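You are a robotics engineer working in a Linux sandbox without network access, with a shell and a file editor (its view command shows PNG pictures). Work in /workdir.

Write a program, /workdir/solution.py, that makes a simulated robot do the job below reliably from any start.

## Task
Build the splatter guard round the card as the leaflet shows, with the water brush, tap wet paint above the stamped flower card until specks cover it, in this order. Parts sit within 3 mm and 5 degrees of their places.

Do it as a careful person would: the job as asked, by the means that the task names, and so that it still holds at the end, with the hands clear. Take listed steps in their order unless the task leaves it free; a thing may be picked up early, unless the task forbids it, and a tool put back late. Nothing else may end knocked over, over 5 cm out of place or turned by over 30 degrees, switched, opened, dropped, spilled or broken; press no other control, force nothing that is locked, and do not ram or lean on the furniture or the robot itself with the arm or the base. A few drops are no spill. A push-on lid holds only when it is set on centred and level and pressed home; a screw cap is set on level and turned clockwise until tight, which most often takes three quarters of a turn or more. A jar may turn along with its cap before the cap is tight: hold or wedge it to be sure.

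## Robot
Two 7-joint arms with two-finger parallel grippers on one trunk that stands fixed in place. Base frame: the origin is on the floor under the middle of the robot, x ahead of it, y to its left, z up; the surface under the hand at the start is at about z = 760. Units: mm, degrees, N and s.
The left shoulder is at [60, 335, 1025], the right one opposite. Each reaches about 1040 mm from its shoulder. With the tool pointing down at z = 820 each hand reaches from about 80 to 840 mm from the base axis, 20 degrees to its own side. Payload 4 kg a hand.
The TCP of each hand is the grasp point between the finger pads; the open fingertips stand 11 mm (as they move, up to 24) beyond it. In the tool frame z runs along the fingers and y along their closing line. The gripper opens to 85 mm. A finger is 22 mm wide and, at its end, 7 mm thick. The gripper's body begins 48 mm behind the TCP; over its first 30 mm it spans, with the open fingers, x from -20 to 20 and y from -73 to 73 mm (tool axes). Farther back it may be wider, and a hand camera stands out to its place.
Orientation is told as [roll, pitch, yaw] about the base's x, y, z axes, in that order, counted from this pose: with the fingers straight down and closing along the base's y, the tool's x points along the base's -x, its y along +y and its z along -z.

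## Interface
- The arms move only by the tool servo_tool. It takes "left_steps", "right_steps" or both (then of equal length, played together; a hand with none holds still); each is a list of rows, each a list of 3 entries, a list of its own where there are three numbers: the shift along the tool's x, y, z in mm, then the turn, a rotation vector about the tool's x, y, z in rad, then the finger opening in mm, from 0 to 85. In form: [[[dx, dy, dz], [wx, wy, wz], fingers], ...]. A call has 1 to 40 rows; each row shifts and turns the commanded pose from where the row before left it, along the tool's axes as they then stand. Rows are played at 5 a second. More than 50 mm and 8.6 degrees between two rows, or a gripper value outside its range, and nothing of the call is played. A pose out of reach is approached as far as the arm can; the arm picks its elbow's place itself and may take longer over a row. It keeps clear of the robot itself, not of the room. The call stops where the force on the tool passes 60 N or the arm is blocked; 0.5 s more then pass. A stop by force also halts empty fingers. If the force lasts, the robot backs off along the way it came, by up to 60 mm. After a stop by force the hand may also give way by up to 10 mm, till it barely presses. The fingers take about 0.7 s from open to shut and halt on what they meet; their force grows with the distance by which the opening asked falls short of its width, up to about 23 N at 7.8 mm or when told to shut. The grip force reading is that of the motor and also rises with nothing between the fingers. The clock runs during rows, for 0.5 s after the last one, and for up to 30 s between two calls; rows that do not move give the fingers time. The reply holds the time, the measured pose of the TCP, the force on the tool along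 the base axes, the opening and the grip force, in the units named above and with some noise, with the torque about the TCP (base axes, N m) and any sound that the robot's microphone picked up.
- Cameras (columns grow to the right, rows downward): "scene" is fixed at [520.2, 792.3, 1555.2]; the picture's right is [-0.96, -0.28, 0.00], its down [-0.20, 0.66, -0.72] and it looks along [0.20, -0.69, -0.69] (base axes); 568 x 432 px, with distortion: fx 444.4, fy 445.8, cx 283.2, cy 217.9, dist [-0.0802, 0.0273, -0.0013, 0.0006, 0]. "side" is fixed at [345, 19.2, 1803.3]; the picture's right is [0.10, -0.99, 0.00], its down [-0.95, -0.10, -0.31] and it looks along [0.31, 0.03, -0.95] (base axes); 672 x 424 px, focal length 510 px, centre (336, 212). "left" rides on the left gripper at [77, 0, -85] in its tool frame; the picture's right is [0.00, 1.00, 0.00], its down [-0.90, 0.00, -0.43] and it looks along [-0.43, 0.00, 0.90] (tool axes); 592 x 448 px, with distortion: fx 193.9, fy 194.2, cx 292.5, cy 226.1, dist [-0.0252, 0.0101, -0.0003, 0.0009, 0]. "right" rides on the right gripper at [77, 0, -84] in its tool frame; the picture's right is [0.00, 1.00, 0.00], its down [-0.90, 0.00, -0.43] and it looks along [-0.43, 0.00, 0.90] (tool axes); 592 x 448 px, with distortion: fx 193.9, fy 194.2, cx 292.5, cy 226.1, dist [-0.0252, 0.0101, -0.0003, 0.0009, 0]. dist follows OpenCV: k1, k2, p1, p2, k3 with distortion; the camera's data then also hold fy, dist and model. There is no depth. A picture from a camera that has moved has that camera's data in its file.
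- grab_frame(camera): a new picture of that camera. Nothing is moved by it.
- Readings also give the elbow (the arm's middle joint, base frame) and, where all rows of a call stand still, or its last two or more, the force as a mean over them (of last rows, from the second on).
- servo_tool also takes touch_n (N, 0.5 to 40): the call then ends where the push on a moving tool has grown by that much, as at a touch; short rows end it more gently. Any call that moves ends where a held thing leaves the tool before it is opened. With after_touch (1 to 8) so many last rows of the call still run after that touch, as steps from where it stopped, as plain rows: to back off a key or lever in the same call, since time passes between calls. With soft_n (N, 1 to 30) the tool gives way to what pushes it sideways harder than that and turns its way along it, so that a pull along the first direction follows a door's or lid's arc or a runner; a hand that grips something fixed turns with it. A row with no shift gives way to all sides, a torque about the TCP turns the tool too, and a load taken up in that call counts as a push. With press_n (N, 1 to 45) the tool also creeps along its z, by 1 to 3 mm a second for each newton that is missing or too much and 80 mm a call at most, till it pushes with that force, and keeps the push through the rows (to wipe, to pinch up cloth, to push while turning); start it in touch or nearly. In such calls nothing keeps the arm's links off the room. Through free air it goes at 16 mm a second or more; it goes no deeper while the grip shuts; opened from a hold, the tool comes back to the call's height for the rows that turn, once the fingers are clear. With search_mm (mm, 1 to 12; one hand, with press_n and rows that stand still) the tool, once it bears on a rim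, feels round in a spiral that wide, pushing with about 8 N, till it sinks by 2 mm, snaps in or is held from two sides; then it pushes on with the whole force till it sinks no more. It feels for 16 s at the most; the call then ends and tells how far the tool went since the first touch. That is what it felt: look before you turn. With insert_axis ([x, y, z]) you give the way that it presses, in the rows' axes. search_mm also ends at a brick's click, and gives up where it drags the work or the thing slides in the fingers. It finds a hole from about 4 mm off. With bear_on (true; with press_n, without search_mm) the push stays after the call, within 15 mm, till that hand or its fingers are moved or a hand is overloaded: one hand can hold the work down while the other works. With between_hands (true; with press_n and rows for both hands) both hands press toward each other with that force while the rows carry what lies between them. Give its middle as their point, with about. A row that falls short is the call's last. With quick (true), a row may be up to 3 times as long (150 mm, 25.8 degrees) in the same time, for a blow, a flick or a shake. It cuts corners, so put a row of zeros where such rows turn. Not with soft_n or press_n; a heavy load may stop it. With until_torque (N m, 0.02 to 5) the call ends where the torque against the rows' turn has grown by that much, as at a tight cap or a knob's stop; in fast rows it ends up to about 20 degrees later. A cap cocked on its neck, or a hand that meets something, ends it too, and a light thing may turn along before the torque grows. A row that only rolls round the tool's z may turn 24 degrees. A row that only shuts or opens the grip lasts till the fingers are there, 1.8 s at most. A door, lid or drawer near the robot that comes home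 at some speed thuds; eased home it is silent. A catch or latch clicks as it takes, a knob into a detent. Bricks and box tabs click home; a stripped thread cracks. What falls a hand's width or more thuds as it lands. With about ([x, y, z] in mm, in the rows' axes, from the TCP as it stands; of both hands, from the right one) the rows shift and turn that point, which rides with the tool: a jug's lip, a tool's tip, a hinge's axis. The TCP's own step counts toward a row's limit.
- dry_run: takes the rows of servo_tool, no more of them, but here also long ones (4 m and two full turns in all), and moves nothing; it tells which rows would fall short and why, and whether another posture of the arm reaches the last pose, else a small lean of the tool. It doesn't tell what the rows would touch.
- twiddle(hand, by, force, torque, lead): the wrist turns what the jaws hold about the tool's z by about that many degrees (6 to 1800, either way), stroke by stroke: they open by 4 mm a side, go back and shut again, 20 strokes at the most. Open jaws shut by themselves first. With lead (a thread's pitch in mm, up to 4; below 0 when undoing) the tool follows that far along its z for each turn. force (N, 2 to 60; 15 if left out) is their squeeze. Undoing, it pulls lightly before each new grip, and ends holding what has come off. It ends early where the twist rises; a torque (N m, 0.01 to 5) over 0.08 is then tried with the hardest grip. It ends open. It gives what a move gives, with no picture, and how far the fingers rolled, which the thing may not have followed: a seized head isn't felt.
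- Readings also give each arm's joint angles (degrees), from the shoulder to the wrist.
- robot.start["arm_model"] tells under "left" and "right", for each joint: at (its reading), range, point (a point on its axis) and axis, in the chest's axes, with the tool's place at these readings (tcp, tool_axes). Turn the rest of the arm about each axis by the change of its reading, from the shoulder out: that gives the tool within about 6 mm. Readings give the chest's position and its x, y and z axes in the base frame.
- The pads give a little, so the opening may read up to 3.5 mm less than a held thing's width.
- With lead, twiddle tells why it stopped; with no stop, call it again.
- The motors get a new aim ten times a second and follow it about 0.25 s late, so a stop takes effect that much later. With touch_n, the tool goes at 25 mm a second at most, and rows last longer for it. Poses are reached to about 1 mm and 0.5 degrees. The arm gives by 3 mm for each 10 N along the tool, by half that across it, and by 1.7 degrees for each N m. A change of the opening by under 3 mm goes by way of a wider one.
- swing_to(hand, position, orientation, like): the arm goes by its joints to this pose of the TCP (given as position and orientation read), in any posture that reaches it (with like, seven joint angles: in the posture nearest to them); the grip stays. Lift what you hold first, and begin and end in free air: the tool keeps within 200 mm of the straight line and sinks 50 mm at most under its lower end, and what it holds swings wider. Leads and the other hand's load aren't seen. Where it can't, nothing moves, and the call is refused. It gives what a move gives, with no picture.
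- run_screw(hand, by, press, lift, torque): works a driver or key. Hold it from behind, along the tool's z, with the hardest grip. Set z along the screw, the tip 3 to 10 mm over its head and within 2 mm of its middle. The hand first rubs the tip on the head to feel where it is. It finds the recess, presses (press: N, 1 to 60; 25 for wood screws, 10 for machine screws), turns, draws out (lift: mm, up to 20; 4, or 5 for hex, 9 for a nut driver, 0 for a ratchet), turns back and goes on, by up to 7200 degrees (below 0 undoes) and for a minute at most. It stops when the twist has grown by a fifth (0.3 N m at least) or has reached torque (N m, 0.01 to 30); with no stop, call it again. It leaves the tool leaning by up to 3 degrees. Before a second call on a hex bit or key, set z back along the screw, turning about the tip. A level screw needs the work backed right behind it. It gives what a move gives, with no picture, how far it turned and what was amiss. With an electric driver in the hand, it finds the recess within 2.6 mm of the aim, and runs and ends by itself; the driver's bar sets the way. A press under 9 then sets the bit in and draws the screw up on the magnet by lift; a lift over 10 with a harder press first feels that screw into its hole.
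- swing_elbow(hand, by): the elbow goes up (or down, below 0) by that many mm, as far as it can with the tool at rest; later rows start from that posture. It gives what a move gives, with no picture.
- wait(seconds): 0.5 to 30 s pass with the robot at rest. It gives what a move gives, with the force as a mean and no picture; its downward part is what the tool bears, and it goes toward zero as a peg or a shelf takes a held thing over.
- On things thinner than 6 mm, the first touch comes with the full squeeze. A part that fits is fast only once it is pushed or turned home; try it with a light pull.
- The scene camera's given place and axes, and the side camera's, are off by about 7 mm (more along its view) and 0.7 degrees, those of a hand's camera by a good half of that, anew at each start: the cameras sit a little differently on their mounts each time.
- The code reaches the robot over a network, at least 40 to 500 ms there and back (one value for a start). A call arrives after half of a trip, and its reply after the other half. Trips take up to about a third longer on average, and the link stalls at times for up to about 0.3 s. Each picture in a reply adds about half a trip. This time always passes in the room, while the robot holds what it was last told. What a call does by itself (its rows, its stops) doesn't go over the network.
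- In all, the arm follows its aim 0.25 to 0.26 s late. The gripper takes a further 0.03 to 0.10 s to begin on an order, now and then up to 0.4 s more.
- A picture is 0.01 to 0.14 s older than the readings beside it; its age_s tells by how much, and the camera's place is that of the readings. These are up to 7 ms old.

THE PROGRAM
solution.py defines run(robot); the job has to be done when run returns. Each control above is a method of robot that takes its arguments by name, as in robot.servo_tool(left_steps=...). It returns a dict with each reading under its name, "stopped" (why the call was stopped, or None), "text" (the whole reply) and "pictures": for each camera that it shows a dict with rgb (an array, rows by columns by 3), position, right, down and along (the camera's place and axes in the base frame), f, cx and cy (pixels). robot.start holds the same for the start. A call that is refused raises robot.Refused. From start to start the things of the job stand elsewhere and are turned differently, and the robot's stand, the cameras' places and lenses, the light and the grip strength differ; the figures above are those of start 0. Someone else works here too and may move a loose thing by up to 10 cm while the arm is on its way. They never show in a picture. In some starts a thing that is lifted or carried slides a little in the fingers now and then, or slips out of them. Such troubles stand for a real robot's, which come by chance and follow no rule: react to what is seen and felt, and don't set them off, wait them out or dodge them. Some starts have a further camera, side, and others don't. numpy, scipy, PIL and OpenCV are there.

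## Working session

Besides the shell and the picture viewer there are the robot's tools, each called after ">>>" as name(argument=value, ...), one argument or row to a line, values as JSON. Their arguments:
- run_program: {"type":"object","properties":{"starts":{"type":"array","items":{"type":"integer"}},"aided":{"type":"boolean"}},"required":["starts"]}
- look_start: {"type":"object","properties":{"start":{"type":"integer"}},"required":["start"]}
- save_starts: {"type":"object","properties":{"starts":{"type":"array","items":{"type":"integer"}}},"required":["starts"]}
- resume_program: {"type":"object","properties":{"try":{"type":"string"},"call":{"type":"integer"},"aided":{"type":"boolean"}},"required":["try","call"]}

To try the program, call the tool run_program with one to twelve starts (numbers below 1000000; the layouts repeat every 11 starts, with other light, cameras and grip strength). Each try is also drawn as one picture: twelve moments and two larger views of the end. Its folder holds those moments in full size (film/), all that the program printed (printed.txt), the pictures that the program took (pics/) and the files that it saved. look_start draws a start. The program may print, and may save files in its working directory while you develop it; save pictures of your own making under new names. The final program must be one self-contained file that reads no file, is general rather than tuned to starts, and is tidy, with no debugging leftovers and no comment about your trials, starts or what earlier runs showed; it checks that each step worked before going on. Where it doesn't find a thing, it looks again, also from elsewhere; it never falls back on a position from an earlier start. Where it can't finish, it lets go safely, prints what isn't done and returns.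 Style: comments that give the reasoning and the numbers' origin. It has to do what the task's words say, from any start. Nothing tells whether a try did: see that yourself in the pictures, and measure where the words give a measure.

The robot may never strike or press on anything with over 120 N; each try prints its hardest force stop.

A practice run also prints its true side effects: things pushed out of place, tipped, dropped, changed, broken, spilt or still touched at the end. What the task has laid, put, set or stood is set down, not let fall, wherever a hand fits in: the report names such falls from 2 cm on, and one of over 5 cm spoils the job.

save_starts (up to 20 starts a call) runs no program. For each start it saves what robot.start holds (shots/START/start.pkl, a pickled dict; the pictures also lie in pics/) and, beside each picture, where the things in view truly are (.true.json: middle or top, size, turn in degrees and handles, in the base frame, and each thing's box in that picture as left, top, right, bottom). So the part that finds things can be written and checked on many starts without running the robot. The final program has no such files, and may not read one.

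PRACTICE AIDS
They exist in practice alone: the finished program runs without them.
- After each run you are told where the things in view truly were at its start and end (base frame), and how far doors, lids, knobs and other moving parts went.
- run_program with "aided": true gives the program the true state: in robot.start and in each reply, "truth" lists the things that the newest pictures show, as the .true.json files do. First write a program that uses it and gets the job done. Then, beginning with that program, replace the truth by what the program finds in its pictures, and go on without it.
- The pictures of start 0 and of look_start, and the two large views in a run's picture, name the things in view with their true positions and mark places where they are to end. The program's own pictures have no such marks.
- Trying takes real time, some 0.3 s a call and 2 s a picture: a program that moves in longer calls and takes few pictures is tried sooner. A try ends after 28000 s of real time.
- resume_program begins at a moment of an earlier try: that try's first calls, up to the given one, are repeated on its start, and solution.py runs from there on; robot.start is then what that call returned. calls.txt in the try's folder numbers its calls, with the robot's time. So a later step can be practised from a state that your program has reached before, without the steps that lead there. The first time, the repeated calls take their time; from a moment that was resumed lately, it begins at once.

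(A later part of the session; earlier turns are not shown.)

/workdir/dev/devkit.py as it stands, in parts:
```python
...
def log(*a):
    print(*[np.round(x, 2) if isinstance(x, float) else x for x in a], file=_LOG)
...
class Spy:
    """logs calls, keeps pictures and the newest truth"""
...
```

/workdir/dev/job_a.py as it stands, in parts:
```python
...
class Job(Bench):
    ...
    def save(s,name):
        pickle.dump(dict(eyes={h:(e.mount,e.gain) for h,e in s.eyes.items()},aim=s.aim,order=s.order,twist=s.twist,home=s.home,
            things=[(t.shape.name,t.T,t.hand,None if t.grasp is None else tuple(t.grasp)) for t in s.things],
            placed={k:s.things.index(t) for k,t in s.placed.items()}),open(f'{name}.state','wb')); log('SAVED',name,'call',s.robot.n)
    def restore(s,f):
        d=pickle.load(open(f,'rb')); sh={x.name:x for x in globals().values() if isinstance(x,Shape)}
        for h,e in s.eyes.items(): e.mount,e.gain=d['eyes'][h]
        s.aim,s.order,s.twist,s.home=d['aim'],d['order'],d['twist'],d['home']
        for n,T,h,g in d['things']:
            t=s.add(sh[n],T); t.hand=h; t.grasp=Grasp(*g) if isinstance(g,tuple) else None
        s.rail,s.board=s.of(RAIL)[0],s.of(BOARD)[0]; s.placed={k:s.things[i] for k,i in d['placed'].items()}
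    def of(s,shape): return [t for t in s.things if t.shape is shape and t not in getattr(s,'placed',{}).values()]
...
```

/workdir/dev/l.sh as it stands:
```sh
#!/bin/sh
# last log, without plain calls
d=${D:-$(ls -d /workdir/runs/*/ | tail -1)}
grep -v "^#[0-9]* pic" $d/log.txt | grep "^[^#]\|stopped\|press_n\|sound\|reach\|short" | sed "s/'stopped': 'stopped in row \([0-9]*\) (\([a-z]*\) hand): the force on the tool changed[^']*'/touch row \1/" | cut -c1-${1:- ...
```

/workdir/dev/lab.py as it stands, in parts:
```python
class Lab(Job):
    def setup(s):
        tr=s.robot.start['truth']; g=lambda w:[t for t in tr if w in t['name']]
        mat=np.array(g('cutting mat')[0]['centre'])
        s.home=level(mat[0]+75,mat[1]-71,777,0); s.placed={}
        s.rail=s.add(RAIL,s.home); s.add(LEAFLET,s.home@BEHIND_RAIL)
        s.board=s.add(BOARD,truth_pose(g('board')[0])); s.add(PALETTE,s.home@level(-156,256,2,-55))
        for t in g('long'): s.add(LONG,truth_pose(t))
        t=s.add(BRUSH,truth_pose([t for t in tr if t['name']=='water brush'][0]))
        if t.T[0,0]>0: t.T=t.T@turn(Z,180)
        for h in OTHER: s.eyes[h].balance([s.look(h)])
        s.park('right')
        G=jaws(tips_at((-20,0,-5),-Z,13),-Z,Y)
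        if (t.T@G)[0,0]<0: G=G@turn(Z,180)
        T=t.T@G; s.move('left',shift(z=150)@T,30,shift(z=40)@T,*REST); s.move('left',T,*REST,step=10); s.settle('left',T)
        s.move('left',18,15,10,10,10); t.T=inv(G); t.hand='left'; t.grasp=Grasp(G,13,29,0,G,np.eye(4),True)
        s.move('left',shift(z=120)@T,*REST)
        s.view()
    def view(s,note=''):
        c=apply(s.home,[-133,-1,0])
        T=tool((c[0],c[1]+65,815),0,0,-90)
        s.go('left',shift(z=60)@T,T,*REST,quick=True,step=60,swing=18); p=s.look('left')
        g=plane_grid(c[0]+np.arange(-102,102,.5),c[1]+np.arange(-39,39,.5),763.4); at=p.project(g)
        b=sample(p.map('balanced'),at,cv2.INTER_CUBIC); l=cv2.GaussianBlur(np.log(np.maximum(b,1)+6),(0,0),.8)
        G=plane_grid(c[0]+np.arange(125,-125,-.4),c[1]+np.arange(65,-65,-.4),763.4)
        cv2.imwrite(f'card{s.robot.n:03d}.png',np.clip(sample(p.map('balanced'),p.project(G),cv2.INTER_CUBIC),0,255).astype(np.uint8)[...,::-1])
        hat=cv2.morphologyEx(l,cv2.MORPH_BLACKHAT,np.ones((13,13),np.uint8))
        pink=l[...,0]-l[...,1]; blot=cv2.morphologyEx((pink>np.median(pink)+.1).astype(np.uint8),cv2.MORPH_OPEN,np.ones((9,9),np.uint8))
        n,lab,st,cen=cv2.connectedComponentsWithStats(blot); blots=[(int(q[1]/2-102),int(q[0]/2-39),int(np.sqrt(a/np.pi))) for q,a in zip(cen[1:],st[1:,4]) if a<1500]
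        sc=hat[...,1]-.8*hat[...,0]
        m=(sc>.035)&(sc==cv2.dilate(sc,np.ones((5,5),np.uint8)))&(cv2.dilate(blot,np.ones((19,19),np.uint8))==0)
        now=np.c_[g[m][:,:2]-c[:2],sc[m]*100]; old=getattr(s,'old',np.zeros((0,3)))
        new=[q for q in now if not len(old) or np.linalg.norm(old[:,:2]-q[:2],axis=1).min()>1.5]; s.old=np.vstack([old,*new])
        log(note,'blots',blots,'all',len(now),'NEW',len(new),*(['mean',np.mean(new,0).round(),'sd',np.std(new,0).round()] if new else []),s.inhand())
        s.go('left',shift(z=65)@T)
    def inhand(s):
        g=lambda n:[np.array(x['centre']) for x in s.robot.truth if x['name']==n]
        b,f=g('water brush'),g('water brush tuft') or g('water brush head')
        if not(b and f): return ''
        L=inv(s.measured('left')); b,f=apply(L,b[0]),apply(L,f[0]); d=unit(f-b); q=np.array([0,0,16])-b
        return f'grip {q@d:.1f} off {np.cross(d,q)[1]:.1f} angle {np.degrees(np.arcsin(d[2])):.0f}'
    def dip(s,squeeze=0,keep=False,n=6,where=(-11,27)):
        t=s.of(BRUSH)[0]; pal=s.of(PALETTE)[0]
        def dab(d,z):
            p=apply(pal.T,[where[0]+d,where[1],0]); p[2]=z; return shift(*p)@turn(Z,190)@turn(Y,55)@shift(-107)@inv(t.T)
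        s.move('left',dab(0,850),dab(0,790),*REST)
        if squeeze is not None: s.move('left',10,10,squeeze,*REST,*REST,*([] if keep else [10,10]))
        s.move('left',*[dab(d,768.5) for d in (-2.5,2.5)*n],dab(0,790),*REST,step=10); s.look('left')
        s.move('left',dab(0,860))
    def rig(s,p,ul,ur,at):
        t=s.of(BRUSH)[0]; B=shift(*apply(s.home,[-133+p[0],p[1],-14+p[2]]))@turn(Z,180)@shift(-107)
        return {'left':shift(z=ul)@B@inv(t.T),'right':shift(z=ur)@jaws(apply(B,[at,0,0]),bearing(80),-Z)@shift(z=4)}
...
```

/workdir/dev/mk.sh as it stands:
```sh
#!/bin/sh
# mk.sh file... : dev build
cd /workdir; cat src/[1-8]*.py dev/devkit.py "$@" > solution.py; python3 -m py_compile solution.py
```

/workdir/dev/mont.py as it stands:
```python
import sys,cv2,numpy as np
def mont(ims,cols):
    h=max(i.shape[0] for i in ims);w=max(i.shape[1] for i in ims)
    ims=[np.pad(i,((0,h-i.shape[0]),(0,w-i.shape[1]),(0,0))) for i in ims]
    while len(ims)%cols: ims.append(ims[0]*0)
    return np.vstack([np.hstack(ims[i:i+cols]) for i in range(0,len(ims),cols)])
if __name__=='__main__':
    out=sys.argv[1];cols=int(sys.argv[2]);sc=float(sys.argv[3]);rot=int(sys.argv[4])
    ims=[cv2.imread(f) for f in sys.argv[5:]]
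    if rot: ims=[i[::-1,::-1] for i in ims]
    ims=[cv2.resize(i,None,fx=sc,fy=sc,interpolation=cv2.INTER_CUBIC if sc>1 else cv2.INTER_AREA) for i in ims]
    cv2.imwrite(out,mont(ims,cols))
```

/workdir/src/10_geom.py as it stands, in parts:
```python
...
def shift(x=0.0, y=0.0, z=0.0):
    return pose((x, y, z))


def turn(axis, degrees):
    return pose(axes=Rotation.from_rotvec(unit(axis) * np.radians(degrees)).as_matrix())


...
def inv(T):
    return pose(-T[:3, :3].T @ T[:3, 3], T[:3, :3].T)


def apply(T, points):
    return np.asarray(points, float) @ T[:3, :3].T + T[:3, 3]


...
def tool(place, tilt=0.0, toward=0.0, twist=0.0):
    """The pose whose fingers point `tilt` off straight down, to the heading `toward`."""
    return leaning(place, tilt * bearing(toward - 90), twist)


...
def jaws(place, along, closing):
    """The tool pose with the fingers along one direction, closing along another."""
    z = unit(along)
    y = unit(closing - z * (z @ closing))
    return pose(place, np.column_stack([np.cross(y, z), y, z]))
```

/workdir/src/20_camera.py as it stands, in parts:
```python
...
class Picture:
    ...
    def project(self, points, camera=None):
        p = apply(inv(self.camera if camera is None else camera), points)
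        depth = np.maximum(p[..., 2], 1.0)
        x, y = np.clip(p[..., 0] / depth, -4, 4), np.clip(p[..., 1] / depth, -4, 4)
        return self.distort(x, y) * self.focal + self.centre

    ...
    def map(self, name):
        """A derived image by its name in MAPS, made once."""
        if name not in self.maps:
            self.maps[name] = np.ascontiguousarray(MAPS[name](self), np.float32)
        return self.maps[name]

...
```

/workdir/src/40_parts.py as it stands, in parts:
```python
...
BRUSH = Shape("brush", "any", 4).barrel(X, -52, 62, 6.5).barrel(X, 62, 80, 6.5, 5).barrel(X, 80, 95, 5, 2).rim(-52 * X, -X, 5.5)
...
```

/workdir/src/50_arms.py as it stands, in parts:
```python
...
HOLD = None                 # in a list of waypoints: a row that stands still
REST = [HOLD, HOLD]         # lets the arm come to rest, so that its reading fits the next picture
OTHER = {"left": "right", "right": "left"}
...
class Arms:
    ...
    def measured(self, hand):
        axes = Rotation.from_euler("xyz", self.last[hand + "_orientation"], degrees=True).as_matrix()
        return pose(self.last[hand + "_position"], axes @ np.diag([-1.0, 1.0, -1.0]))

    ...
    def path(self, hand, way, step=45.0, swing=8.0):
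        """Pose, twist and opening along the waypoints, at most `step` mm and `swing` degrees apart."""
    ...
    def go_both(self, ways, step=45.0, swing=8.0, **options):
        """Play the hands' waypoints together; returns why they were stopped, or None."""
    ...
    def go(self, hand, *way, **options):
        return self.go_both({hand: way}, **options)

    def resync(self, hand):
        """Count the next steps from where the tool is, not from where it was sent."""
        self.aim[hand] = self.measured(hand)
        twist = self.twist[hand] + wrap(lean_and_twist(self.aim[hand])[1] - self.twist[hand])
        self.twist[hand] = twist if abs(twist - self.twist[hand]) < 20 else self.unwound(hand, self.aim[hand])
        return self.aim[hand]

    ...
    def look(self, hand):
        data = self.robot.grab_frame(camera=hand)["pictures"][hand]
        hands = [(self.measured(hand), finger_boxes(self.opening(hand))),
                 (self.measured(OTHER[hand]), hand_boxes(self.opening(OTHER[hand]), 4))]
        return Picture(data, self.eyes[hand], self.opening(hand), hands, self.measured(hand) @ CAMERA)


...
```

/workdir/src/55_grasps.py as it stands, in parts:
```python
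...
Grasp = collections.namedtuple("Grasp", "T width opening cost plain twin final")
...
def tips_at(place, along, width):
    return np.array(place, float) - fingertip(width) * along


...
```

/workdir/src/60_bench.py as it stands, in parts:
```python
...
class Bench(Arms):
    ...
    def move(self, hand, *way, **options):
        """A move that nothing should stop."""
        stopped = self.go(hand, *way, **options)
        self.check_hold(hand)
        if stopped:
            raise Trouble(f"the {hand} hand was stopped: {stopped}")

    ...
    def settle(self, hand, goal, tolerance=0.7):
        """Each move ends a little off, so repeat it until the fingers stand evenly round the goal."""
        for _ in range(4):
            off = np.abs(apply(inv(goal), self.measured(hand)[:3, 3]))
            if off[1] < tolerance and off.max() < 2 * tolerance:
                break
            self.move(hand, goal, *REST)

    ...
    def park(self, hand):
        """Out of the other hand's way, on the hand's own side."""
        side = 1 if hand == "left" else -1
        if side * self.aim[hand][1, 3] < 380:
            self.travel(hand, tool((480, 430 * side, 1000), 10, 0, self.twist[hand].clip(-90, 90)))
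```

```bash
cd /workdir; dev/l.sh 250; cat > dev/cards.py <<'EOF'
import sys,glob,cv2,os,numpy as np
sys.path.insert(0,'/workdir/dev')
from mont import mont
R=sorted(glob.glob('/workdir/runs/'+(sys.argv[1] if len(sys.argv)>1 else '')+'*'))[-1]
fs=sorted(glob.glob(R+'/card*.png'))
if len(sys.argv)>2: fs=[fs[int(i)] for i in sys.argv[2:]]
ims=[]
for f in fs:
    im=cv2.imread(f); cv2.putText(im,os.path.basename(f)[4:-4],(3,14),0,.5,(0,255,255),1); ims.append(im)
if os.path.exists('/workdir/view/a.png'): os.remove('/workdir/view/a.png')
cv2.imwrite('/workdir/view/a.png',mont(ims,min(len(ims),5)))
EOF
python3 dev/cards.py
```

```text
 blots [] all 0 NEW 0 grip -21.3 off -2.1 angle 0
[659.4  45.1 883. ] rpy[-90.   0. -10.] 0.0 0.68
SAVED a call 11
SAVED b call 16
fork (-70, 0, 150) Sl 90 Sr 0 n 2 at 67 both False w 10.0  blots [] all 0 NEW 0 grip -21.5 off -2.2 angle 4
#27 t63.7  L3 [743.5, 181.1, 945.8] F[0.1, -1.1, -0.8] w13.3 R3 [659.8, 184.7, 913.3] F[0.2, -0.7, -0.6] w85.3  {'left hand out of reach, approached as far as the arm can': 'row 2 (row 2: joint 4 at its end (1 is at the shoulder); short by 15.0 mm an
#28 t66.7  L25 [744.8, 179.6, 941.5] F[0.4, -0.2, 0.2] w13.3 q[12, 71, -6, 2, 6, 106, -12] R25 [659.0, 182.5, 912.4] F[0.3, 0.4, 0.4] w85.3 q[-8, 99, -81, 71, -30, 19, 36] {'quick': 1.0} {'left hand out of reach, approached as far as the arm can': 'r
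fork (-25, 0, 150) Sl 105 Sr 0 n 2 at 67 both False w 10.0  blots [] all 0 NEW 0 grip -20.5 off -1.4 angle 5
#33 t76.8  L6 [754.3, 192.3, 919.6] F[0.5, -1.0, 0.2] w13.3 R6 [677.5, 44.5, 914.1] F[-0.5, 0.1, 0.6] w85.3 {'quick': 1.0} {'left hand out of reach, approached as far as the arm can': 'row 5 (row 5: joint 4 at its end (1 is at the shoulder); short by
#35 t81.0  L5 [754.1, 192.9, 922.3] F[0.5, 0.4, 0.0] w13.3 R5 [703.8, 182.5, 915.0] F[-0.3, -0.6, 0.7] w85.3  {'left hand out of reach, approached as far as the arm can': 'row 1 (row 1: joint 4 at its end (1 is at the shoulder); short by 11.0 mm and 
#36 t82.8  L27 [760.6, 188.8, 908.0] F[0.9, 0.8, 0.0] w13.0 q[11, 74, 1, 2, -1, 103, 4] R27 [703.8, 182.7, 911.9] F[0.0, 0.6, 0.0] w85.3 q[-4, 96, -77, 59, -29, 29, 32] {'quick': 1.0} {'left hand out of reach, approached as far as the arm can': 'row 
fork (20, 0, 150) Sl 120 Sr 0 n 2 at 67 both False w 10.0  blots [] all 0 NEW 0 grip -20.5 off -1.3 angle -19
#41 t93.0  L6 [758.4, 205.0, 909.0] F[-0.5, -0.3, 0.3] w13.3 R6 [722.6, 45.0, 910.7] F[-0.5, -0.6, -0.6] w85.3 {'quick': 1.0} {'left hand out of reach, approached as far as the arm can': 'row 4 (row 4: joint 4 at its end (1 is at the shoulder); short
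#43 t95.5  L7 [761.2, 213.1, 910.3] F[-6.4, 11.0, -1.1] w13.3 R7 [759.5, 169.3, 914.0] F[5.5, -10.6, 0.2] w85.3  {'left hand out of reach, approached as far as the arm can': 'row 1 (row 1: joint 4 at its end (1 is at the shoulder); short by 13.0 mm a
#44 t97.0  L29 [769.9, 213.3, 904.4] F[1.6, 0.9, 0.5] w13.3 q[9, 75, -21, 2, 20, 102, 24] R29 [768.8, 170.4, 910.3] F[0.4, -0.6, -0.7] w85.9 q[0, 96, -73, 43, -30, 38, 25] {'quick': 1.0} {'stopped': 'stopped in row 2 (right hand): the arm was blocked
fork (65, 0, 150) Sl 145 Sr 0 n 2 at 67 both False w 10.0 stopped in row 2 (right hand): the arm was blocked (hand on the other arm); the commanded pose is now the measured one blots [] all 0 NEW 0 grip -20.3 off -0.6 angle -18
SAVED c call 49
```

View /workdir/view/a.png

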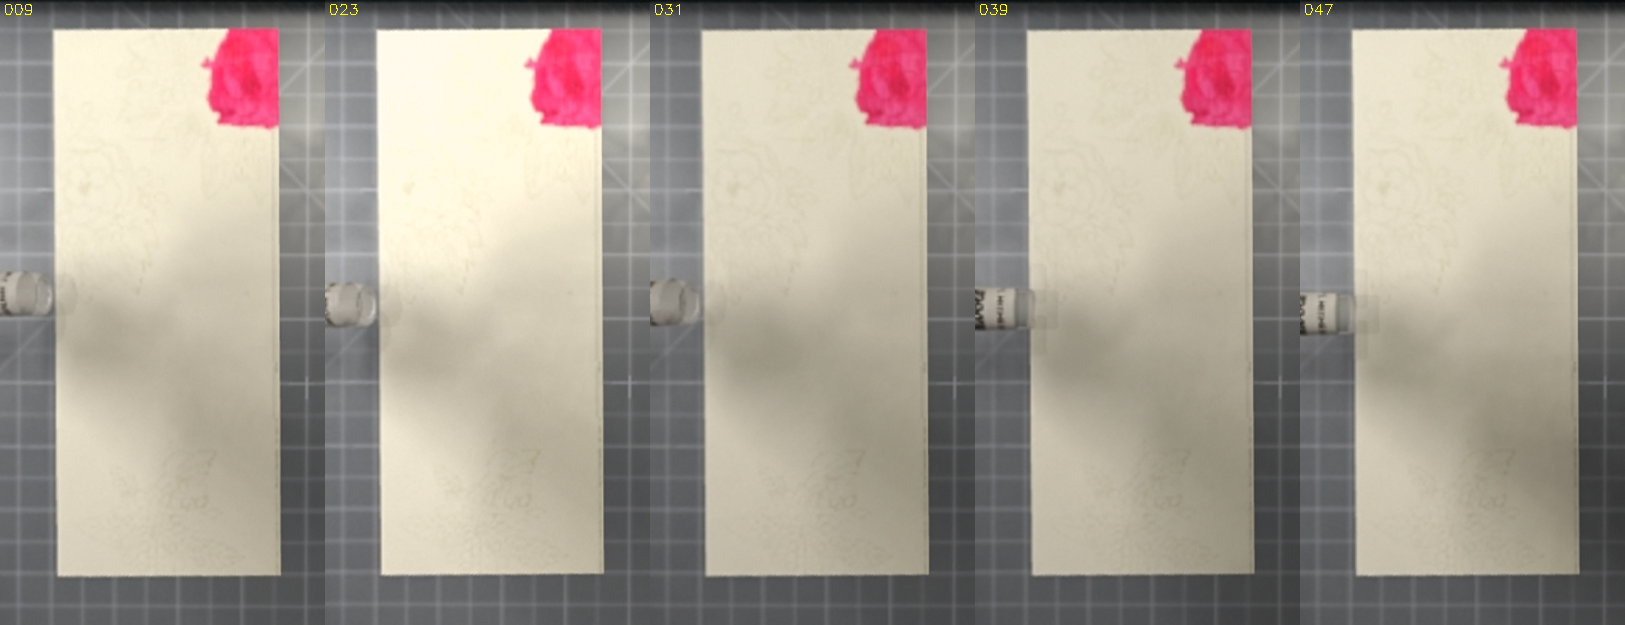

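```bash
cd /workdir; python3 - <<'EOF'
s=open('dev/lab.py').read()
a=s.index("        s.park('right')"); b=s.index("    def view(")
s=s[:a]+'''        G=jaws(tips_at((50,0,-5),-Z,13),-Z,Y)
        if (t.T@G)[0,0]<0: G=G@turn(Z,180)
        T=t.T@G; s.go_both({'left':[tool((520,300,950),70,-30,-30),30],'right':[shift(z=150)@T,30,shift(z=40)@T,*REST]}); s.move('right',T,*REST,step=10); s.settle('right',T)
        s.move('right',0,0); s.move('right',shift(z=120)@T)
        B=shift(590,150,880)@turn(Z,-50)@turn(Y,25)@turn(X,25)
        s.move('right',B@G,*REST); B=s.measured('right')@inv(G)
        P=jaws(tips_at((0,0,0),X,13),X,Y)
        if (B@P)[2,0]<0: P=P@turn(Z,180)
        s.move('left',B@P@shift(z=-90),*REST); s.look('left'); s.move('left',B@P,*REST,step=15); s.settle('left',B@P)
        s.move('left',18,15,10,10,10); s.look('left'); t.T=inv(P); t.hand='left'; t.grasp=Grasp(P,13,29,0,P,np.eye(4),True)
        s.move('right',40,s.aim['right']@shift(z=-70),step=15); s.look('left'); log(s.inhand())
        s.view()
'''+s[b:]
s=s.replace("""        T=tool((c[0],c[1]+65,815),0,0,-90)
        s.go('left',shift(z=60)@T,T,*REST,quick=True,step=60,swing=18); p=s.look('left')
""","""        T=tool((c[0],c[1]-60,800),25,90,90)
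        s.go_both({'left':[tool((c[0]-90,c[1]+160,880),75,-40,-40)],'right':[0,HOLD,HOLD,shift(z=60)@T,T,*REST]},quick=True,step=60,swing=18); p=s.look('right')
""").replace("s.go('left',shift(z=65)@T)","s.go('right',shift(0,-40,100)@T,85)")
s=s.replace("q=np.array([0,0,16])-b","q=np.array([0,0,5])-b").replace("np.arcsin(d[2])","np.arcsin(d[0])")
s=s.replace("turn(Z,190)@turn(Y,55)","turn(Z,0)@turn(Y,55)")
a=s.index("    def rig(")
s=s[:a]+'''    def rig(s,p,ul,ur,at,pitch=0,roll=0):
        t=s.of(BRUSH)[0]; B=shift(*apply(s.home,[-133+p[0],p[1],-14+p[2]]))@turn(Z,-35)@turn(Y,pitch)@turn(X,-roll)@shift(-107)
        return {'left':B@shift(z=ul)@inv(t.T),'right':B@jaws([at,0,ur],Y,-Z)@shift(z=4)}
    def fork(s,p,Sl,Sr,n=2,at=67,both=False,**k):
        """positive S: brush goes down / fork goes up"""
        sg=np.sign(Sl+Sr); mid=s.rig(p,0,0,at,**k); f=Sl/(Sl+Sr); u=sg*(36+(abs(Sl+Sr)-72)*.3)
        R=lambda w:s.rig(p,u*f-w*Sl,-u*(1-f)+w*Sr,at,**k)
        out=mid['right']@shift(z=-100)
        s.go_both({'left':[mid['left']],'right':[out]},quick=True,step=60,swing=15); s.go('right',mid['right'])
        s.go_both({h:[R(0)[h]] for h in OTHER},step=15)
        back=1 if both else 6
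        st=s.go_both({h:[R(1)[h],HOLD,HOLD,*[R(1-(i+1)/back)[h] for i in range(back)],HOLD,HOLD]*n+[R(.15)[h],R(.3)[h],mid[h],*REST] for h in OTHER},quick=True,step=149.95)
        s.go('right',16,50,out)
        s.view(f'fork {p} Sl {Sl} Sr {Sr} n {n} at {at} both {both} {k} w {s.order["left"]} {st or ""}')
'''
open('dev/lab.py','w').write(s)
EOF
cat > dev/main_a.py <<'EOF'
def run(robot):
    j=Lab(Spy(robot)); j.setup(); j.save('a')
    j.dip(); j.save('b')
    for x,S in ((-70,90),(-25,105),(20,120),(65,145)): j.fork((x,0,140),S,0,pitch=10)
    j.go('left',HOLD); j.save('c')
EOF
dev/mk.sh dev/job_a.py dev/lab.py dev/main_a.py
```

```text
(no output)
```

>>> run_program(
  starts=[3],
  aided=true,
)

```text
start 3: the program ran to its end; ended at 131 s after 57 calls; force stops 0; side effects: none; picture: runs/040_start3/film.png
truly, at the start (base frame, mm): grooved post middle [653.0, -344.0, 801.0], turned 88.0 degrees; long guard panel middle [591.0, -85.0, 805.0], turned 0.0 degrees; grooved post middle [608.0, -352.0, 801.0], turned -80.0 degrees; long guard panel middle [591.0, -123.0, 805.0], turned 0.0 degrees; short guard panel middle [587.0, -161.0, 798.0], turned 0.0 degrees; wooden guard brace middle [587.0, -250.0, 774.0], turned 0.0 degrees; wooden tapping rod middle [587.0, -286.0, 786.0], turned -90.0 degrees; water brush middle [610.0, 16.0, 770.0], turned 90.0 degrees; stamped flower card middle [643.0, 178.0, 763.0], its own corners [[535.0, 222.0, 763.0], [536.0, 133.0, 763.0], [752.0, 135.0, 763.0], [751.0, 223.0, 763.0]], 100% lying open; small project board middle [587.0, -185.0, 773.0], turned -90.0 degrees; water brush head middle [540.0, 16.0, 770.0], turned 90.0 degrees; sponge middle [745.0, -425.0, 776.0]; paper towel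 middle [775.0, -280.0, 760.0], its own corners [[721.0, -219.0, 760.0], [710.0, -329.0, 760.0], [829.0, -341.0, 760.0], [840.0, -232.0, 760.0]], 100% lying open; cutting mat middle [701.0, 250.0, 761.0], turned -90.0 degrees; rinse jar middle [800.0, -150.0, 801.0], turned -90.0 degrees
truly, at the end (base frame, mm): grooved post middle [653.0, -344.0, 801.0], turned 88.0 degrees; long guard panel middle [591.0, -85.0, 805.0], turned 0.0 degrees; grooved post middle [608.0, -352.0, 801.0], turned -80.0 degrees; long guard panel middle [591.0, -123.0, 805.0], turned 0.0 degrees; short guard panel middle [587.0, -161.0, 798.0], turned 0.0 degrees; wooden guard brace middle [587.0, -250.0, 774.0], turned 0.0 degrees; wooden tapping rod middle [587.0, -286.0, 786.0], turned -90.0 degrees; water brush middle [570.0, 324.0, 874.0], turned -132.0 degrees; stamped flower card middle [643.0, 178.0, 763.0], its own corners [[535.0, 222.0, 763.0], [536.0, 133.0, 763.0], [752.0, 135.0, 763.0], [751.0, 223.0, 763.0]], 100% lying open; water brush head middle [621.0, 281.0, 853.0], turned -132.0 degrees; water brush tuft middle [644.0, 261.0, 844.0], turned to 0.0 degrees (shut 0.0, open 65.0); porcelain palette middle [620.0, 435.0, 771.0], turned -55.0 degrees; green guard rail middle [776.0, 179.0, 770.0], turned -90.0 degrees; cutting mat middle [701.0, 250.0, 761.0], turned -90.0 degrees; brush cover middle [856.0, -6.0, 771.0], turned 20.0 degrees; splatter guard leaflet middle [884.0, 260.0, 902.0], turned -90.0 degrees
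truly, parts that move: heat tool switch slides from 0 (shut) to 8 (open) mm: 0 at the start, 0 to 0 on the way, 0 at the end; water brush tuft turns from 0 (shut) to 65 (open) degrees: 0 at the start, 0 to 0 on the way, 0 at the end
```

```bash
cd /workdir; dev/l.sh 250; python3 dev/cards.py
```

```text
grip -19.0 off -0.8 angle -0
 blots [] all 0 NEW 0 grip -18.8 off -1.0 angle -0
SAVED a call 19
SAVED b call 24
#25 t50.5  L11 [496.2, 318.3, 937.3] F[-0.2, 0.2, -0.2] w13.2 q[-80, 66, -79, 145, -12, -28, 78] R11 [585.6, 94.6, 903.6] F[0.0, 0.2, -0.5] w84.9 q[0, 50, -46, 95, 19, 8, 1] {'quick': 1.0} {'left hand out of reach, approached as far as the arm can': 
#27 t54.7  L6 [497.0, 313.8, 939.7] F[-0.3, 0.6, 0.4] w13.2 R6 [542.4, 203.7, 909.3] F[-0.6, 0.5, 0.4] w84.9  {'left hand out of reach, approached as far as the arm can': 'row 1 (row 1: joint 4 at its end (1 is at the shoulder); short by 8.0 mm and 2
#28 t55.6  L29 [496.7, 312.7, 938.3] F[-0.6, -0.7, -0.3] w13.2 q[-80, 70, -80, 145, -14, -29, 83] R29 [543.1, 206.4, 910.5] F[-0.2, -0.9, -0.1] w84.9 q[3, 90, -65, 108, 22, -61, -37] {'quick': 1.0} {'left hand out of reach, approached as far as the a
fork (-70, 0, 140) Sl 90 Sr 0 n 2 at 67 both False {'pitch': 10} w 10.0  blots [] all 0 NEW 0 grip -19.1 off -0.7 angle -0
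#33 t67.1  L11 [516.5, 255.1, 927.1] F[-0.9, 0.4, -0.1] w13.2 q[-73, 99, -80, 145, -5, -39, 105] R11 [621.6, 84.1, 902.7] F[-0.2, -0.4, -0.5] w85.3 q[1, 56, -52, 75, 27, 37, 21] {'quick': 1.0} {'left hand out of reach, approached as far as the arm ca
#35 t72.2  L3 [518.4, 253.2, 940.4] F[0.0, -0.4, -0.3] w13.2 R3 [589.5, 206.5, 909.6] F[0.0, -0.2, -1.0] w85.3  {'left hand out of reach, approached as far as the arm can': 'row 2 (row 2: joint 4 at its end (1 is at the shoulder); short by 15.0 mm an
#36 t74.3  L27 [510.7, 255.7, 907.3] F[0.5, 0.9, 0.4] w13.2 q[-75, 109, -82, 145, -12, -40, 120] R27 [587.7, 205.1, 910.5] F[0.1, -1.1, 0.3] w85.3 q[0, 92, -69, 102, 23, -52, -36] {'quick': 1.0} {'left hand out of reach, approached as far as the arm 
fork (-25, 0, 140) Sl 105 Sr 0 n 2 at 67 both False {'pitch': 10} w 10.0  blots [] all 5 NEW 5 mean [-35.  17.  16.] sd [16. 16.  7.] grip -18.2 off 4.5 angle 16
fork (20, 0, 140) Sl 120 Sr 0 n 2 at 67 both False {'pitch': 10} w 10.0  blots [(-10, 18, 11)] all 10 NEW 5 mean [18. 12. 10.] sd [10. 12.  2.] grip -20.3 off -0.4 angle -2
fork (65, 0, 140) Sl 145 Sr 0 n 2 at 67 both False {'pitch': 10} w 10.0  blots [(-10, 18, 11), (73, -5, 10)] all 14 NEW 4 mean [30. 16.  9.] sd [31. 15.  5.] grip -20.6 off -0.9 angle -2
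SAVED c call 57
```

View /workdir/view/a.png

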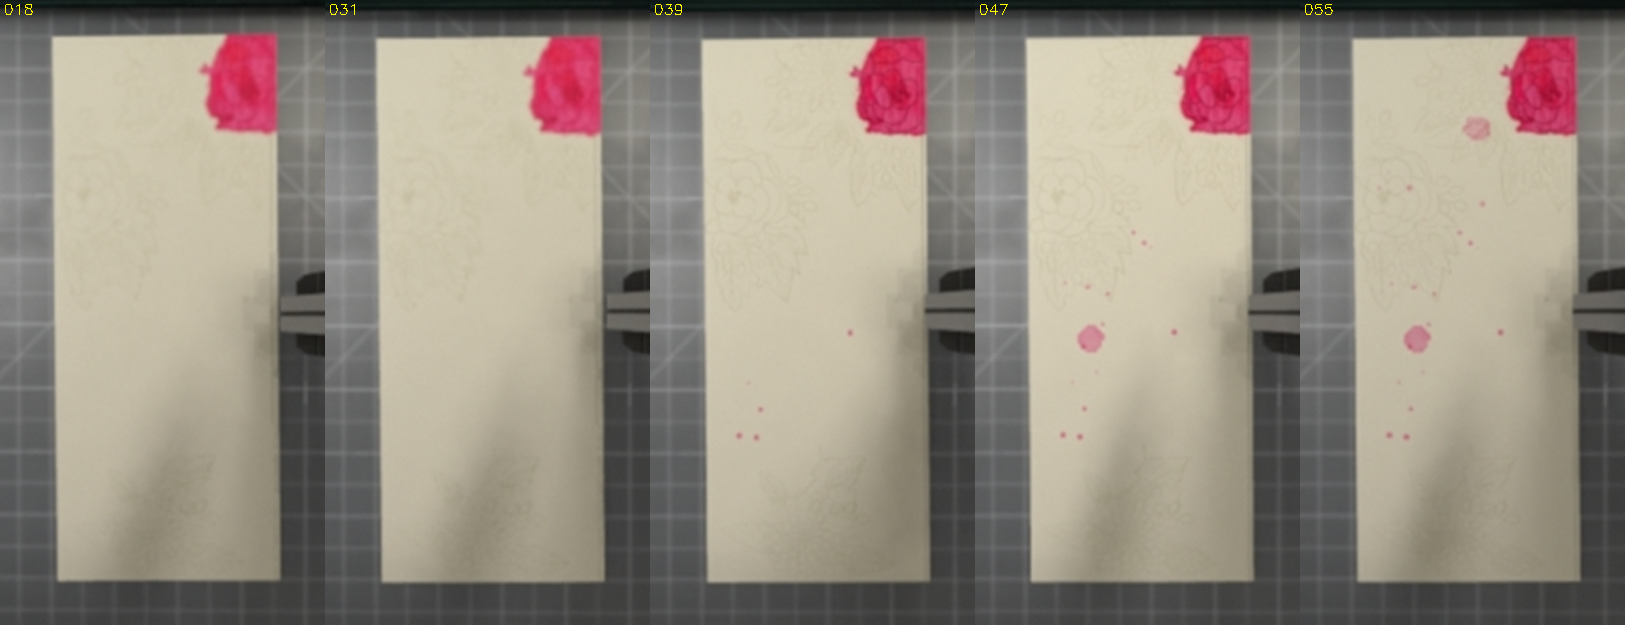

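```bash
cd /workdir; grep "^#" runs/040_start3/log.txt | sed -n '33,57p' | cut -c1-330
```

```text
#33 t67.1  L11 [516.5, 255.1, 927.1] F[-0.9, 0.4, -0.1] w13.2 q[-73, 99, -80, 145, -5, -39, 105] R11 [621.6, 84.1, 902.7] F[-0.2, -0.4, -0.5] w85.3 q[1, 56, -52, 75, 27, 37, 21] {'quick': 1.0} {'left hand out of reach, approached as far as the arm can': 'row 2 (row 2: joint 4 at its end (1 is at the shoulder); short by 5.0 mm an
#34 t71.1  R16 [589.8, 206.5, 909.9] F[0.1, 1.0, 0.0] w85.3 q[0, 93, -69, 101, 24, -51, -36]   
#35 t72.2  L3 [518.4, 253.2, 940.4] F[0.0, -0.4, -0.3] w13.2 R3 [589.5, 206.5, 909.6] F[0.0, -0.2, -1.0] w85.3  {'left hand out of reach, approached as far as the arm can': 'row 2 (row 2: joint 4 at its end (1 is at the shoulder); short by 15.0 mm and 0.0 degrees)'} 
#36 t74.3  L27 [510.7, 255.7, 907.3] F[0.5, 0.9, 0.4] w13.2 q[-75, 109, -82, 145, -12, -40, 120] R27 [587.7, 205.1, 910.5] F[0.1, -1.1, 0.3] w85.3 q[0, 92, -69, 102, 23, -52, -36] {'quick': 1.0} {'left hand out of reach, approached as far as the arm can': 'row 6 (row 6: joint 4 at its end (1 is at the shoulder); short by 10.0 mm
#37 t77.0  R5 [531.9, 122.8, 909.5] F[0.5, 0.9, -1.0] w50.3   
#38 t81.5  L15 [553.3, 337.8, 880.6] F[-0.6, 0.0, -0.3] w13.2 q[-82, 91, -74, 126, -24, -6, 124] R15 [643.2, 119.3, 800.3] F[0.6, 0.0, 0.9] w0.0 q[12, 73, -54, 49, 35, 57, 46] {'quick': 1.0}  
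#39 pic right 
#40 t84.1  R4 [641.8, 78.1, 900.2] F[-0.1, 0.0, -0.3] w85.2   
#41 t88.0  L11 [555.9, 252.9, 926.7] F[-0.6, -0.6, -0.8] w13.2 q[-69, 98, -82, 139, -6, -36, 105] R11 [574.9, 123.9, 910.1] F[0.3, -0.4, 0.1] w85.2 q[-12, 95, -70, 113, 28, -51, -32] {'quick': 1.0}  
#42 t90.0  R3 [633.5, 205.1, 910.5] F[0.1, 1.3, -0.4] w85.2   
#43 t91.5  L4 [563.9, 248.1, 975.8] F[0.5, 0.2, -1.4] w13.2 R4 [632.7, 205.3, 910.9] F[-0.4, -0.7, 1.0] w85.2   
#44 t97.9  L27 [555.9, 251.7, 927.3] F[-0.5, 0.5, 0.0] w13.2 q[-69, 98, -82, 139, -7, -37, 105] R27 [633.1, 205.1, 911.0] F[1.6, -0.5, 0.1] w85.2 q[-2, 95, -73, 94, 26, -42, -35] {'quick': 1.0}  
#45 t100.5  R5 [575.4, 121.5, 909.7] F[-1.1, 0.3, 0.1] w49.8   
#46 t104.9  L15 [553.4, 337.6, 881.1] F[0.7, -0.6, 0.5] w13.2 q[-82, 90, -73, 126, -11, -5, 110] R15 [642.7, 120.1, 800.9] F[-0.2, -0.2, 0.0] w0.0 q[12, 73, -55, 49, 36, 58, 46] {'quick': 1.0}  
#47 pic right 
#48 t107.4  R4 [641.2, 79.1, 900.5] F[-1.0, -0.2, 0.8] w85.2   
#49 t111.2  L11 [600.9, 253.2, 926.9] F[0.2, 0.6, 0.2] w13.2 q[-66, 95, -81, 131, -3, -31, 99] R11 [620.8, 123.4, 910.3] F[-0.4, -0.2, 0.3] w85.2 q[-14, 98, -74, 105, 28, -40, -30] {'quick': 1.0}  
#50 t112.5  R3 [676.3, 204.6, 910.4] F[0.7, 0.3, 0.9] w85.2   
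#51 t114.0  L4 [610.5, 246.5, 982.7] F[-0.1, -0.4, -1.1] w13.2 R4 [676.0, 204.2, 910.8] F[-0.5, 0.0, 0.0] w85.2   
#52 t120.4  L27 [601.9, 253.4, 925.5] F[0.2, 0.3, -0.5] w13.2 q[-66, 95, -81, 131, -4, -31, 100] R27 [676.0, 205.1, 910.2] F[0.4, 0.6, 0.9] w85.2 q[-2, 98, -78, 86, 28, -33, -34] {'quick': 1.0}  
#53 t123.2  R5 [620.7, 123.5, 909.0] F[0.3, 1.0, 0.3] w50.5   
#54 t127.4  L15 [551.0, 339.8, 880.6] F[0.2, 0.1, -0.8] w13.2 q[-82, 90, -72, 126, -2, -4, 101] R15 [642.8, 120.4, 801.7] F[0.5, 0.7, 0.0] w0.3 q[12, 74, -55, 50, 36, 57, 45] {'quick': 1.0}  
#55 pic right 
#56 t129.9  R4 [643.5, 79.3, 900.1] F[0.2, 0.7, 0.6] w85.4   
#57 t130.8  L1 [551.0, 339.9, 880.6] F[1.6, 0.3, 0.2] w13.2   
```

```bash
cd /workdir; python3 - <<'EOF'
s=open('dev/lab.py').read()
s=s.replace("turn(Z,-35)@turn(Y,pitch)","turn(Z,-55)@turn(Y,pitch)")
s=s.replace("tool((c[0]-90,c[1]+160,880),75,-40,-40)","tool((c[0]-110,c[1]+140,850),75,-45,-45)")
s=s.replace("        s.go('right',shift(0,-40,100)@T,85)","""        f=[x['centre'] for x in s.robot.truth if 'tuft' in x['name']]
        if f:
            u,v=p.project(np.array(f[0])).round().astype(int); b=p.map('balanced')[max(v-25,0):v+25,u-25:u+25]
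            cv2.imwrite(f'tuft{s.robot.n:03d}.png',np.clip(b,0,255).astype(np.uint8)[...,::-1])
            b=b.reshape(-1,3); r=np.log((b[:,0]+6)/(b[:,1]+6)); log('      tuft',b[np.argsort(-r)[:20]].mean(0).round(),np.sort(r)[-20:].mean())
        s.go_both({'right':[shift(0,-40,100)@T,85],'left':[shift(z=50)@s.aim['left']]})""")
s=s.replace("s.go('right',16,50,out)","s.go('right',22,out)")
open('dev/lab.py','w').write(s)
EOF
cat > dev/main_a.py <<'EOF'
def run(robot):
    j=Lab(Spy(robot)); j.restore('/workdir/runs/040_start3/b.state'); j.resync('left'); j.view()
    for x,S,n in ((-70,85,4),(-70,92,4),(-40,98,4),(-10,105,2),(10,105,2),(30,105,2),(50,105,4),(70,105,4),(-70,105,4),(-40,105,4)): j.fork((x,0,110),S,0,n,pitch=5)
    j.go('left',HOLD); j.save('c')
EOF
dev/mk.sh dev/job_a.py dev/lab.py dev/main_a.py
```

```text
(no output)
```

>>> resume_program(
  try="040_start3",
  call=24,
  aided=true,
)

```text
start 3: the program ran to its end; ended at 318 s after 91 calls; force stops 0; side effects: none; picture: runs/041_start3/film.png
truly, at the start (base frame, mm): grooved post middle [653.0, -344.0, 801.0], turned 88.0 degrees; long guard panel middle [591.0, -85.0, 805.0], turned 0.0 degrees; grooved post middle [608.0, -352.0, 801.0], turned -80.0 degrees; long guard panel middle [591.0, -123.0, 805.0], turned 0.0 degrees; short guard panel middle [587.0, -161.0, 798.0], turned 0.0 degrees; wooden guard brace middle [587.0, -250.0, 774.0], turned 0.0 degrees; wooden tapping rod middle [587.0, -286.0, 786.0], turned -90.0 degrees; water brush middle [610.0, 16.0, 770.0], turned 90.0 degrees; stamped flower card middle [643.0, 178.0, 763.0], its own corners [[535.0, 222.0, 763.0], [536.0, 133.0, 763.0], [752.0, 135.0, 763.0], [751.0, 223.0, 763.0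]], 100% lying open; small project board middle [587.0, -185.0, 773.0], turned -90.0 degrees; water brush head middle [540.0, 16.0, 770.0], turned 90.0 degrees; sponge middle [745.0, -425.0, 776.0]; paper towel middle [775.0, -280.0, 760.0], its own corners [[721.0, -219.0, 760.0], [710.0, -329.0, 760.0], [829.0, -341.0, 760.0], [840.0, -232.0, 760.0]], 100% lying open; cutting mat middle [701.0, 250.0, 761.0], turned -90.0 degrees; rinse jar middle [800.0, -150.0, 801.0], turned -90.0 degrees
truly, at the end (base frame, mm): grooved post middle [653.0, -344.0, 801.0], turned 88.0 degrees; long guard panel middle [591.0, -85.0, 805.0], turned 0.0 degrees; grooved post middle [608.0, -352.0, 801.0], turned -80.0 degrees; long guard panel middle [591.0, -123.0, 805.0], turned 0.0 degrees; short guard panel middle [587.0, -161.0, 798.0], turned 0.0 degrees; wooden guard brace middle [587.0, -250.0, 774.0], turned 0.0 degrees; wooden tapping rod middle [587.0, -286.0, 786.0], turned -90.0 degrees; water brush middle [548.0, 301.0, 890.0], turned -137.0 degrees; stamped flower card middle [643.0, 178.0, 763.0], its own corners [[535.0, 222.0, 763.0], [536.0, 133.0, 763.0], [752.0, 135.0, 763.0], [751.0, 223.0, 763.0]], 100% lying open; water brush head middle [594.0, 254.0, 867.0], turned -138.0 degrees; water brush tuft middle [615.0, 233.0, 856.0], turned to 0.0 degrees (shut 0.0, open 65.0); porcelain palette middle [620.0, 435.0, 771.0], turned -55.0 degrees; green guard rail middle [776.0, 179.0, 770.0], turned -90.0 degrees; cutting mat middle [701.0, 250.0, 761.0], turned -90.0 degrees; brush cover middle [856.0, -6.0, 771.0], turned 20.0 degrees; splatter guard leaflet middle [884.0, 260.0, 902.0], turned -90.0 degrees
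truly, parts that move: water brush tuft turns from 0 (shut) to 65 (open) degrees: 0.1 at the start, -0.1 to 0.1 on the way, 0 at the end
```

```bash
cd /workdir; dev/l.sh 250; python3 dev/cards.py 041 3 4 6 8 10
```

```text
 blots [] all 0 NEW 0 grip -19.1 off 0.1 angle 1
      tuft [124.  63.  77.] 0.6366353
fork (-70, 0, 110) Sl 85 Sr 0 n 4 at 67 both False {'pitch': 5} w 10.0  blots [] all 11 NEW 11 mean [-73.   6.  11.] sd [ 9. 15.  4.] grip -19.1 off -1.9 angle -4
      tuft [144.  81.  94.] 0.5468155
fork (-70, 0, 110) Sl 92 Sr 0 n 4 at 67 both False {'pitch': 5} w 10.0  blots [(-76, 6, 11)] all 8 NEW 0 grip -19.3 off -1.6 angle -5
      tuft [137.  90.  96.] 0.3970883
fork (-40, 0, 110) Sl 98 Sr 0 n 4 at 67 both False {'pitch': 5} w 10.0  blots [(-76, 6, 11), (-44, 4, 9)] all 9 NEW 1 mean [-39. -12.   8.] sd [0. 0. 0.] grip -18.4 off -1.2 angle -5
      tuft [143. 105. 105.] 0.29230303
fork (-10, 0, 110) Sl 105 Sr 0 n 2 at 67 both False {'pitch': 5} w 10.0  blots [(-76, 6, 11), (-44, 3, 9)] all 16 NEW 7 mean [-11.   9.   7.] sd [18. 11.  2.] grip -19.5 off -1.0 angle -5
      tuft [147. 115. 111.] 0.23281963
fork (10, 0, 110) Sl 105 Sr 0 n 2 at 67 both False {'pitch': 5} w 10.0  blots [(-76, 6, 11), (-44, 3, 9)] all 20 NEW 3 mean [12.  7.  4.] sd [17. 15.  1.] grip -19.7 off -1.0 angle -3
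      tuft [134. 109. 103.] 0.1974469
fork (30, 0, 110) Sl 105 Sr 0 n 2 at 67 both False {'pitch': 5} w 10.0  blots [(-76, 6, 11), (-44, 3, 9)] all 22 NEW 4 mean [15. 13.  6.] sd [9. 3. 2.] grip -20.4 off -1.4 angle -2
      tuft [140. 118. 108.] 0.1611224
fork (50, 0, 110) Sl 105 Sr 0 n 4 at 67 both False {'pitch': 5} w 10.0  blots [(-76, 6, 11), (-44, 3, 9)] all 30 NEW 7 mean [41. 13.  6.] sd [13.  7.  1.] grip -20.3 off -0.5 angle -2
      tuft [127. 111.  99.] 0.12566538
fork (70, 0, 110) Sl 105 Sr 0 n 4 at 67 both False {'pitch': 5} w 10.0  blots [(-76, 6, 11), (-44, 3, 9), (22, 14, 5)] all 30 NEW 7 mean [70.  4.  4.] sd [12. 11.  1.] grip -20.2 off -1.2 angle -2
      tuft [137. 124. 110.] 0.095442615
fork (-70, 0, 110) Sl 105 Sr 0 n 4 at 67 both False {'pitch': 5} w 10.0  blots [(-76, 6, 12), (-44, 4, 9)] all 34 NEW 2 mean [52. 20.  4.] sd [22.  6.  0.] grip -21.3 off -0.9 angle -4
      tuft [97. 89. 78.] 0.08528462
fork (-40, 0, 110) Sl 105 Sr 0 n 4 at 67 both False {'pitch': 5} w 10.0  blots [(-76, 5, 12), (-44, 4, 9)] all 34 NEW 0 grip -21.2 off -1.1 angle -5
      tuft [136. 126. 110.] 0.07433198
SAVED c call 91
```

View /workdir/view/a.png

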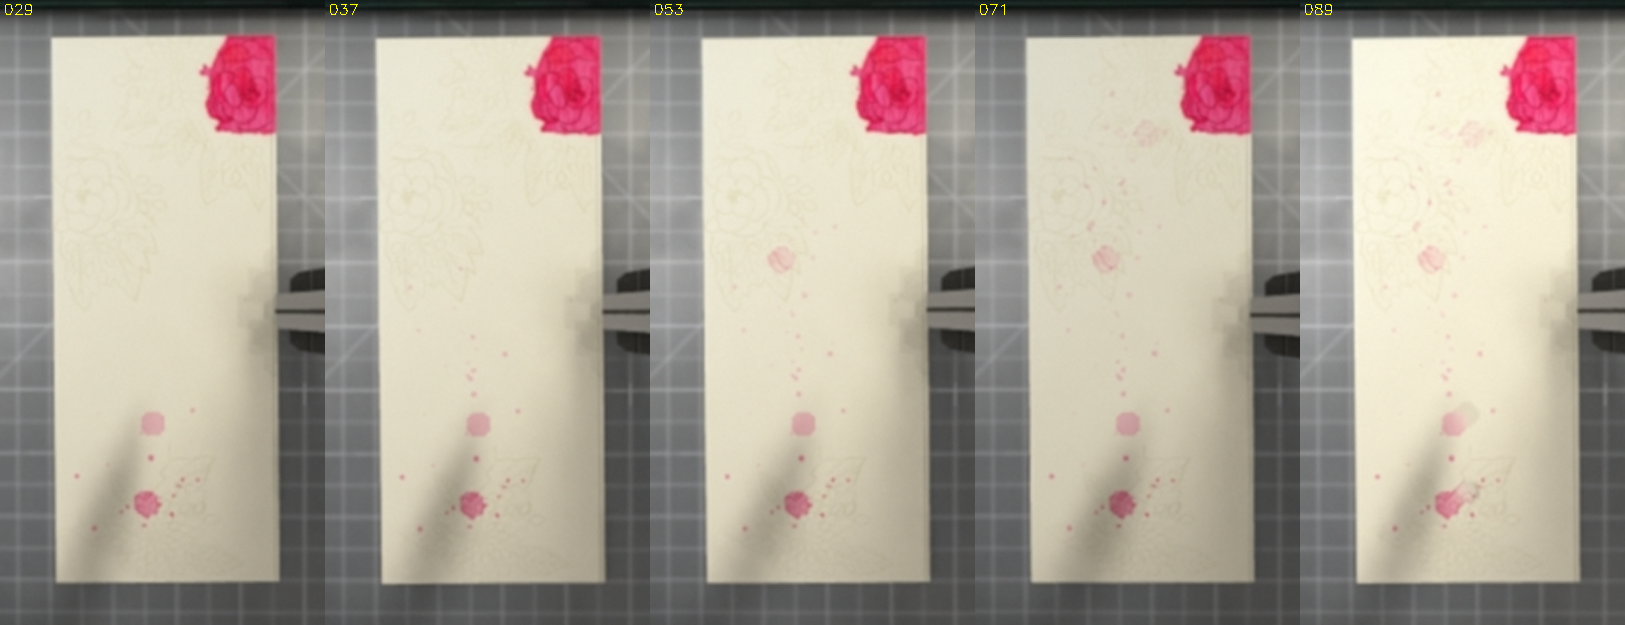

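```bash
cd /workdir; python3 - <<'EOF'
s=open('dev/lab.py').read()
s=s.replace("both=False,**k):","both=False,slow=1,air=False,**k):")
s=s.replace("s.go('right',mid['right'])\n        s.go_both({h:[R(0)[h]] for h in OTHER},step=15)","hs=['left'] if air else OTHER; air or s.go('right',mid['right'])\n        s.go_both({h:[R(0)[h]] for h in hs},step=15)")
s=s.replace("{h:[R(1)[h],HOLD,HOLD,","{h:[*[R((i+1)/slow)[h] for i in range(slow)],HOLD,HOLD,").replace("mid[h],*REST] for h in OTHER},quick","mid[h],*REST] for h in hs},quick")
s=s.replace("both {both} {k}","both {both} slow {slow} air {air} {k}")
open('dev/lab.py','w').write(s)
EOF
cat > dev/main_a.py <<'EOF'
def run(robot):
    j=Lab(Spy(robot)); j.restore('/workdir/runs/040_start3/b.state'); j.resync('left'); j.view()
    log(j.last['left_finger_force'])
    j.robot.wait(seconds=30); j.view('waited')
    j.fork((-70,0,110),105,0,4,air=True,pitch=5)
    j.fork((-70,0,110),105,0,4,slow=6,pitch=5)
    j.go('left',11.5,HOLD,HOLD,HOLD); log(j.last['left_finger_force'])
    j.robot.wait(seconds=30); j.view('waited')
    for x,S,n in ((-40,85,4),(0,85,4),(40,92,4)): j.fork((x,0,110),S,0,n,pitch=5)
EOF
dev/mk.sh dev/job_a.py dev/lab.py dev/main_a.py
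```

```text
(no output)
```

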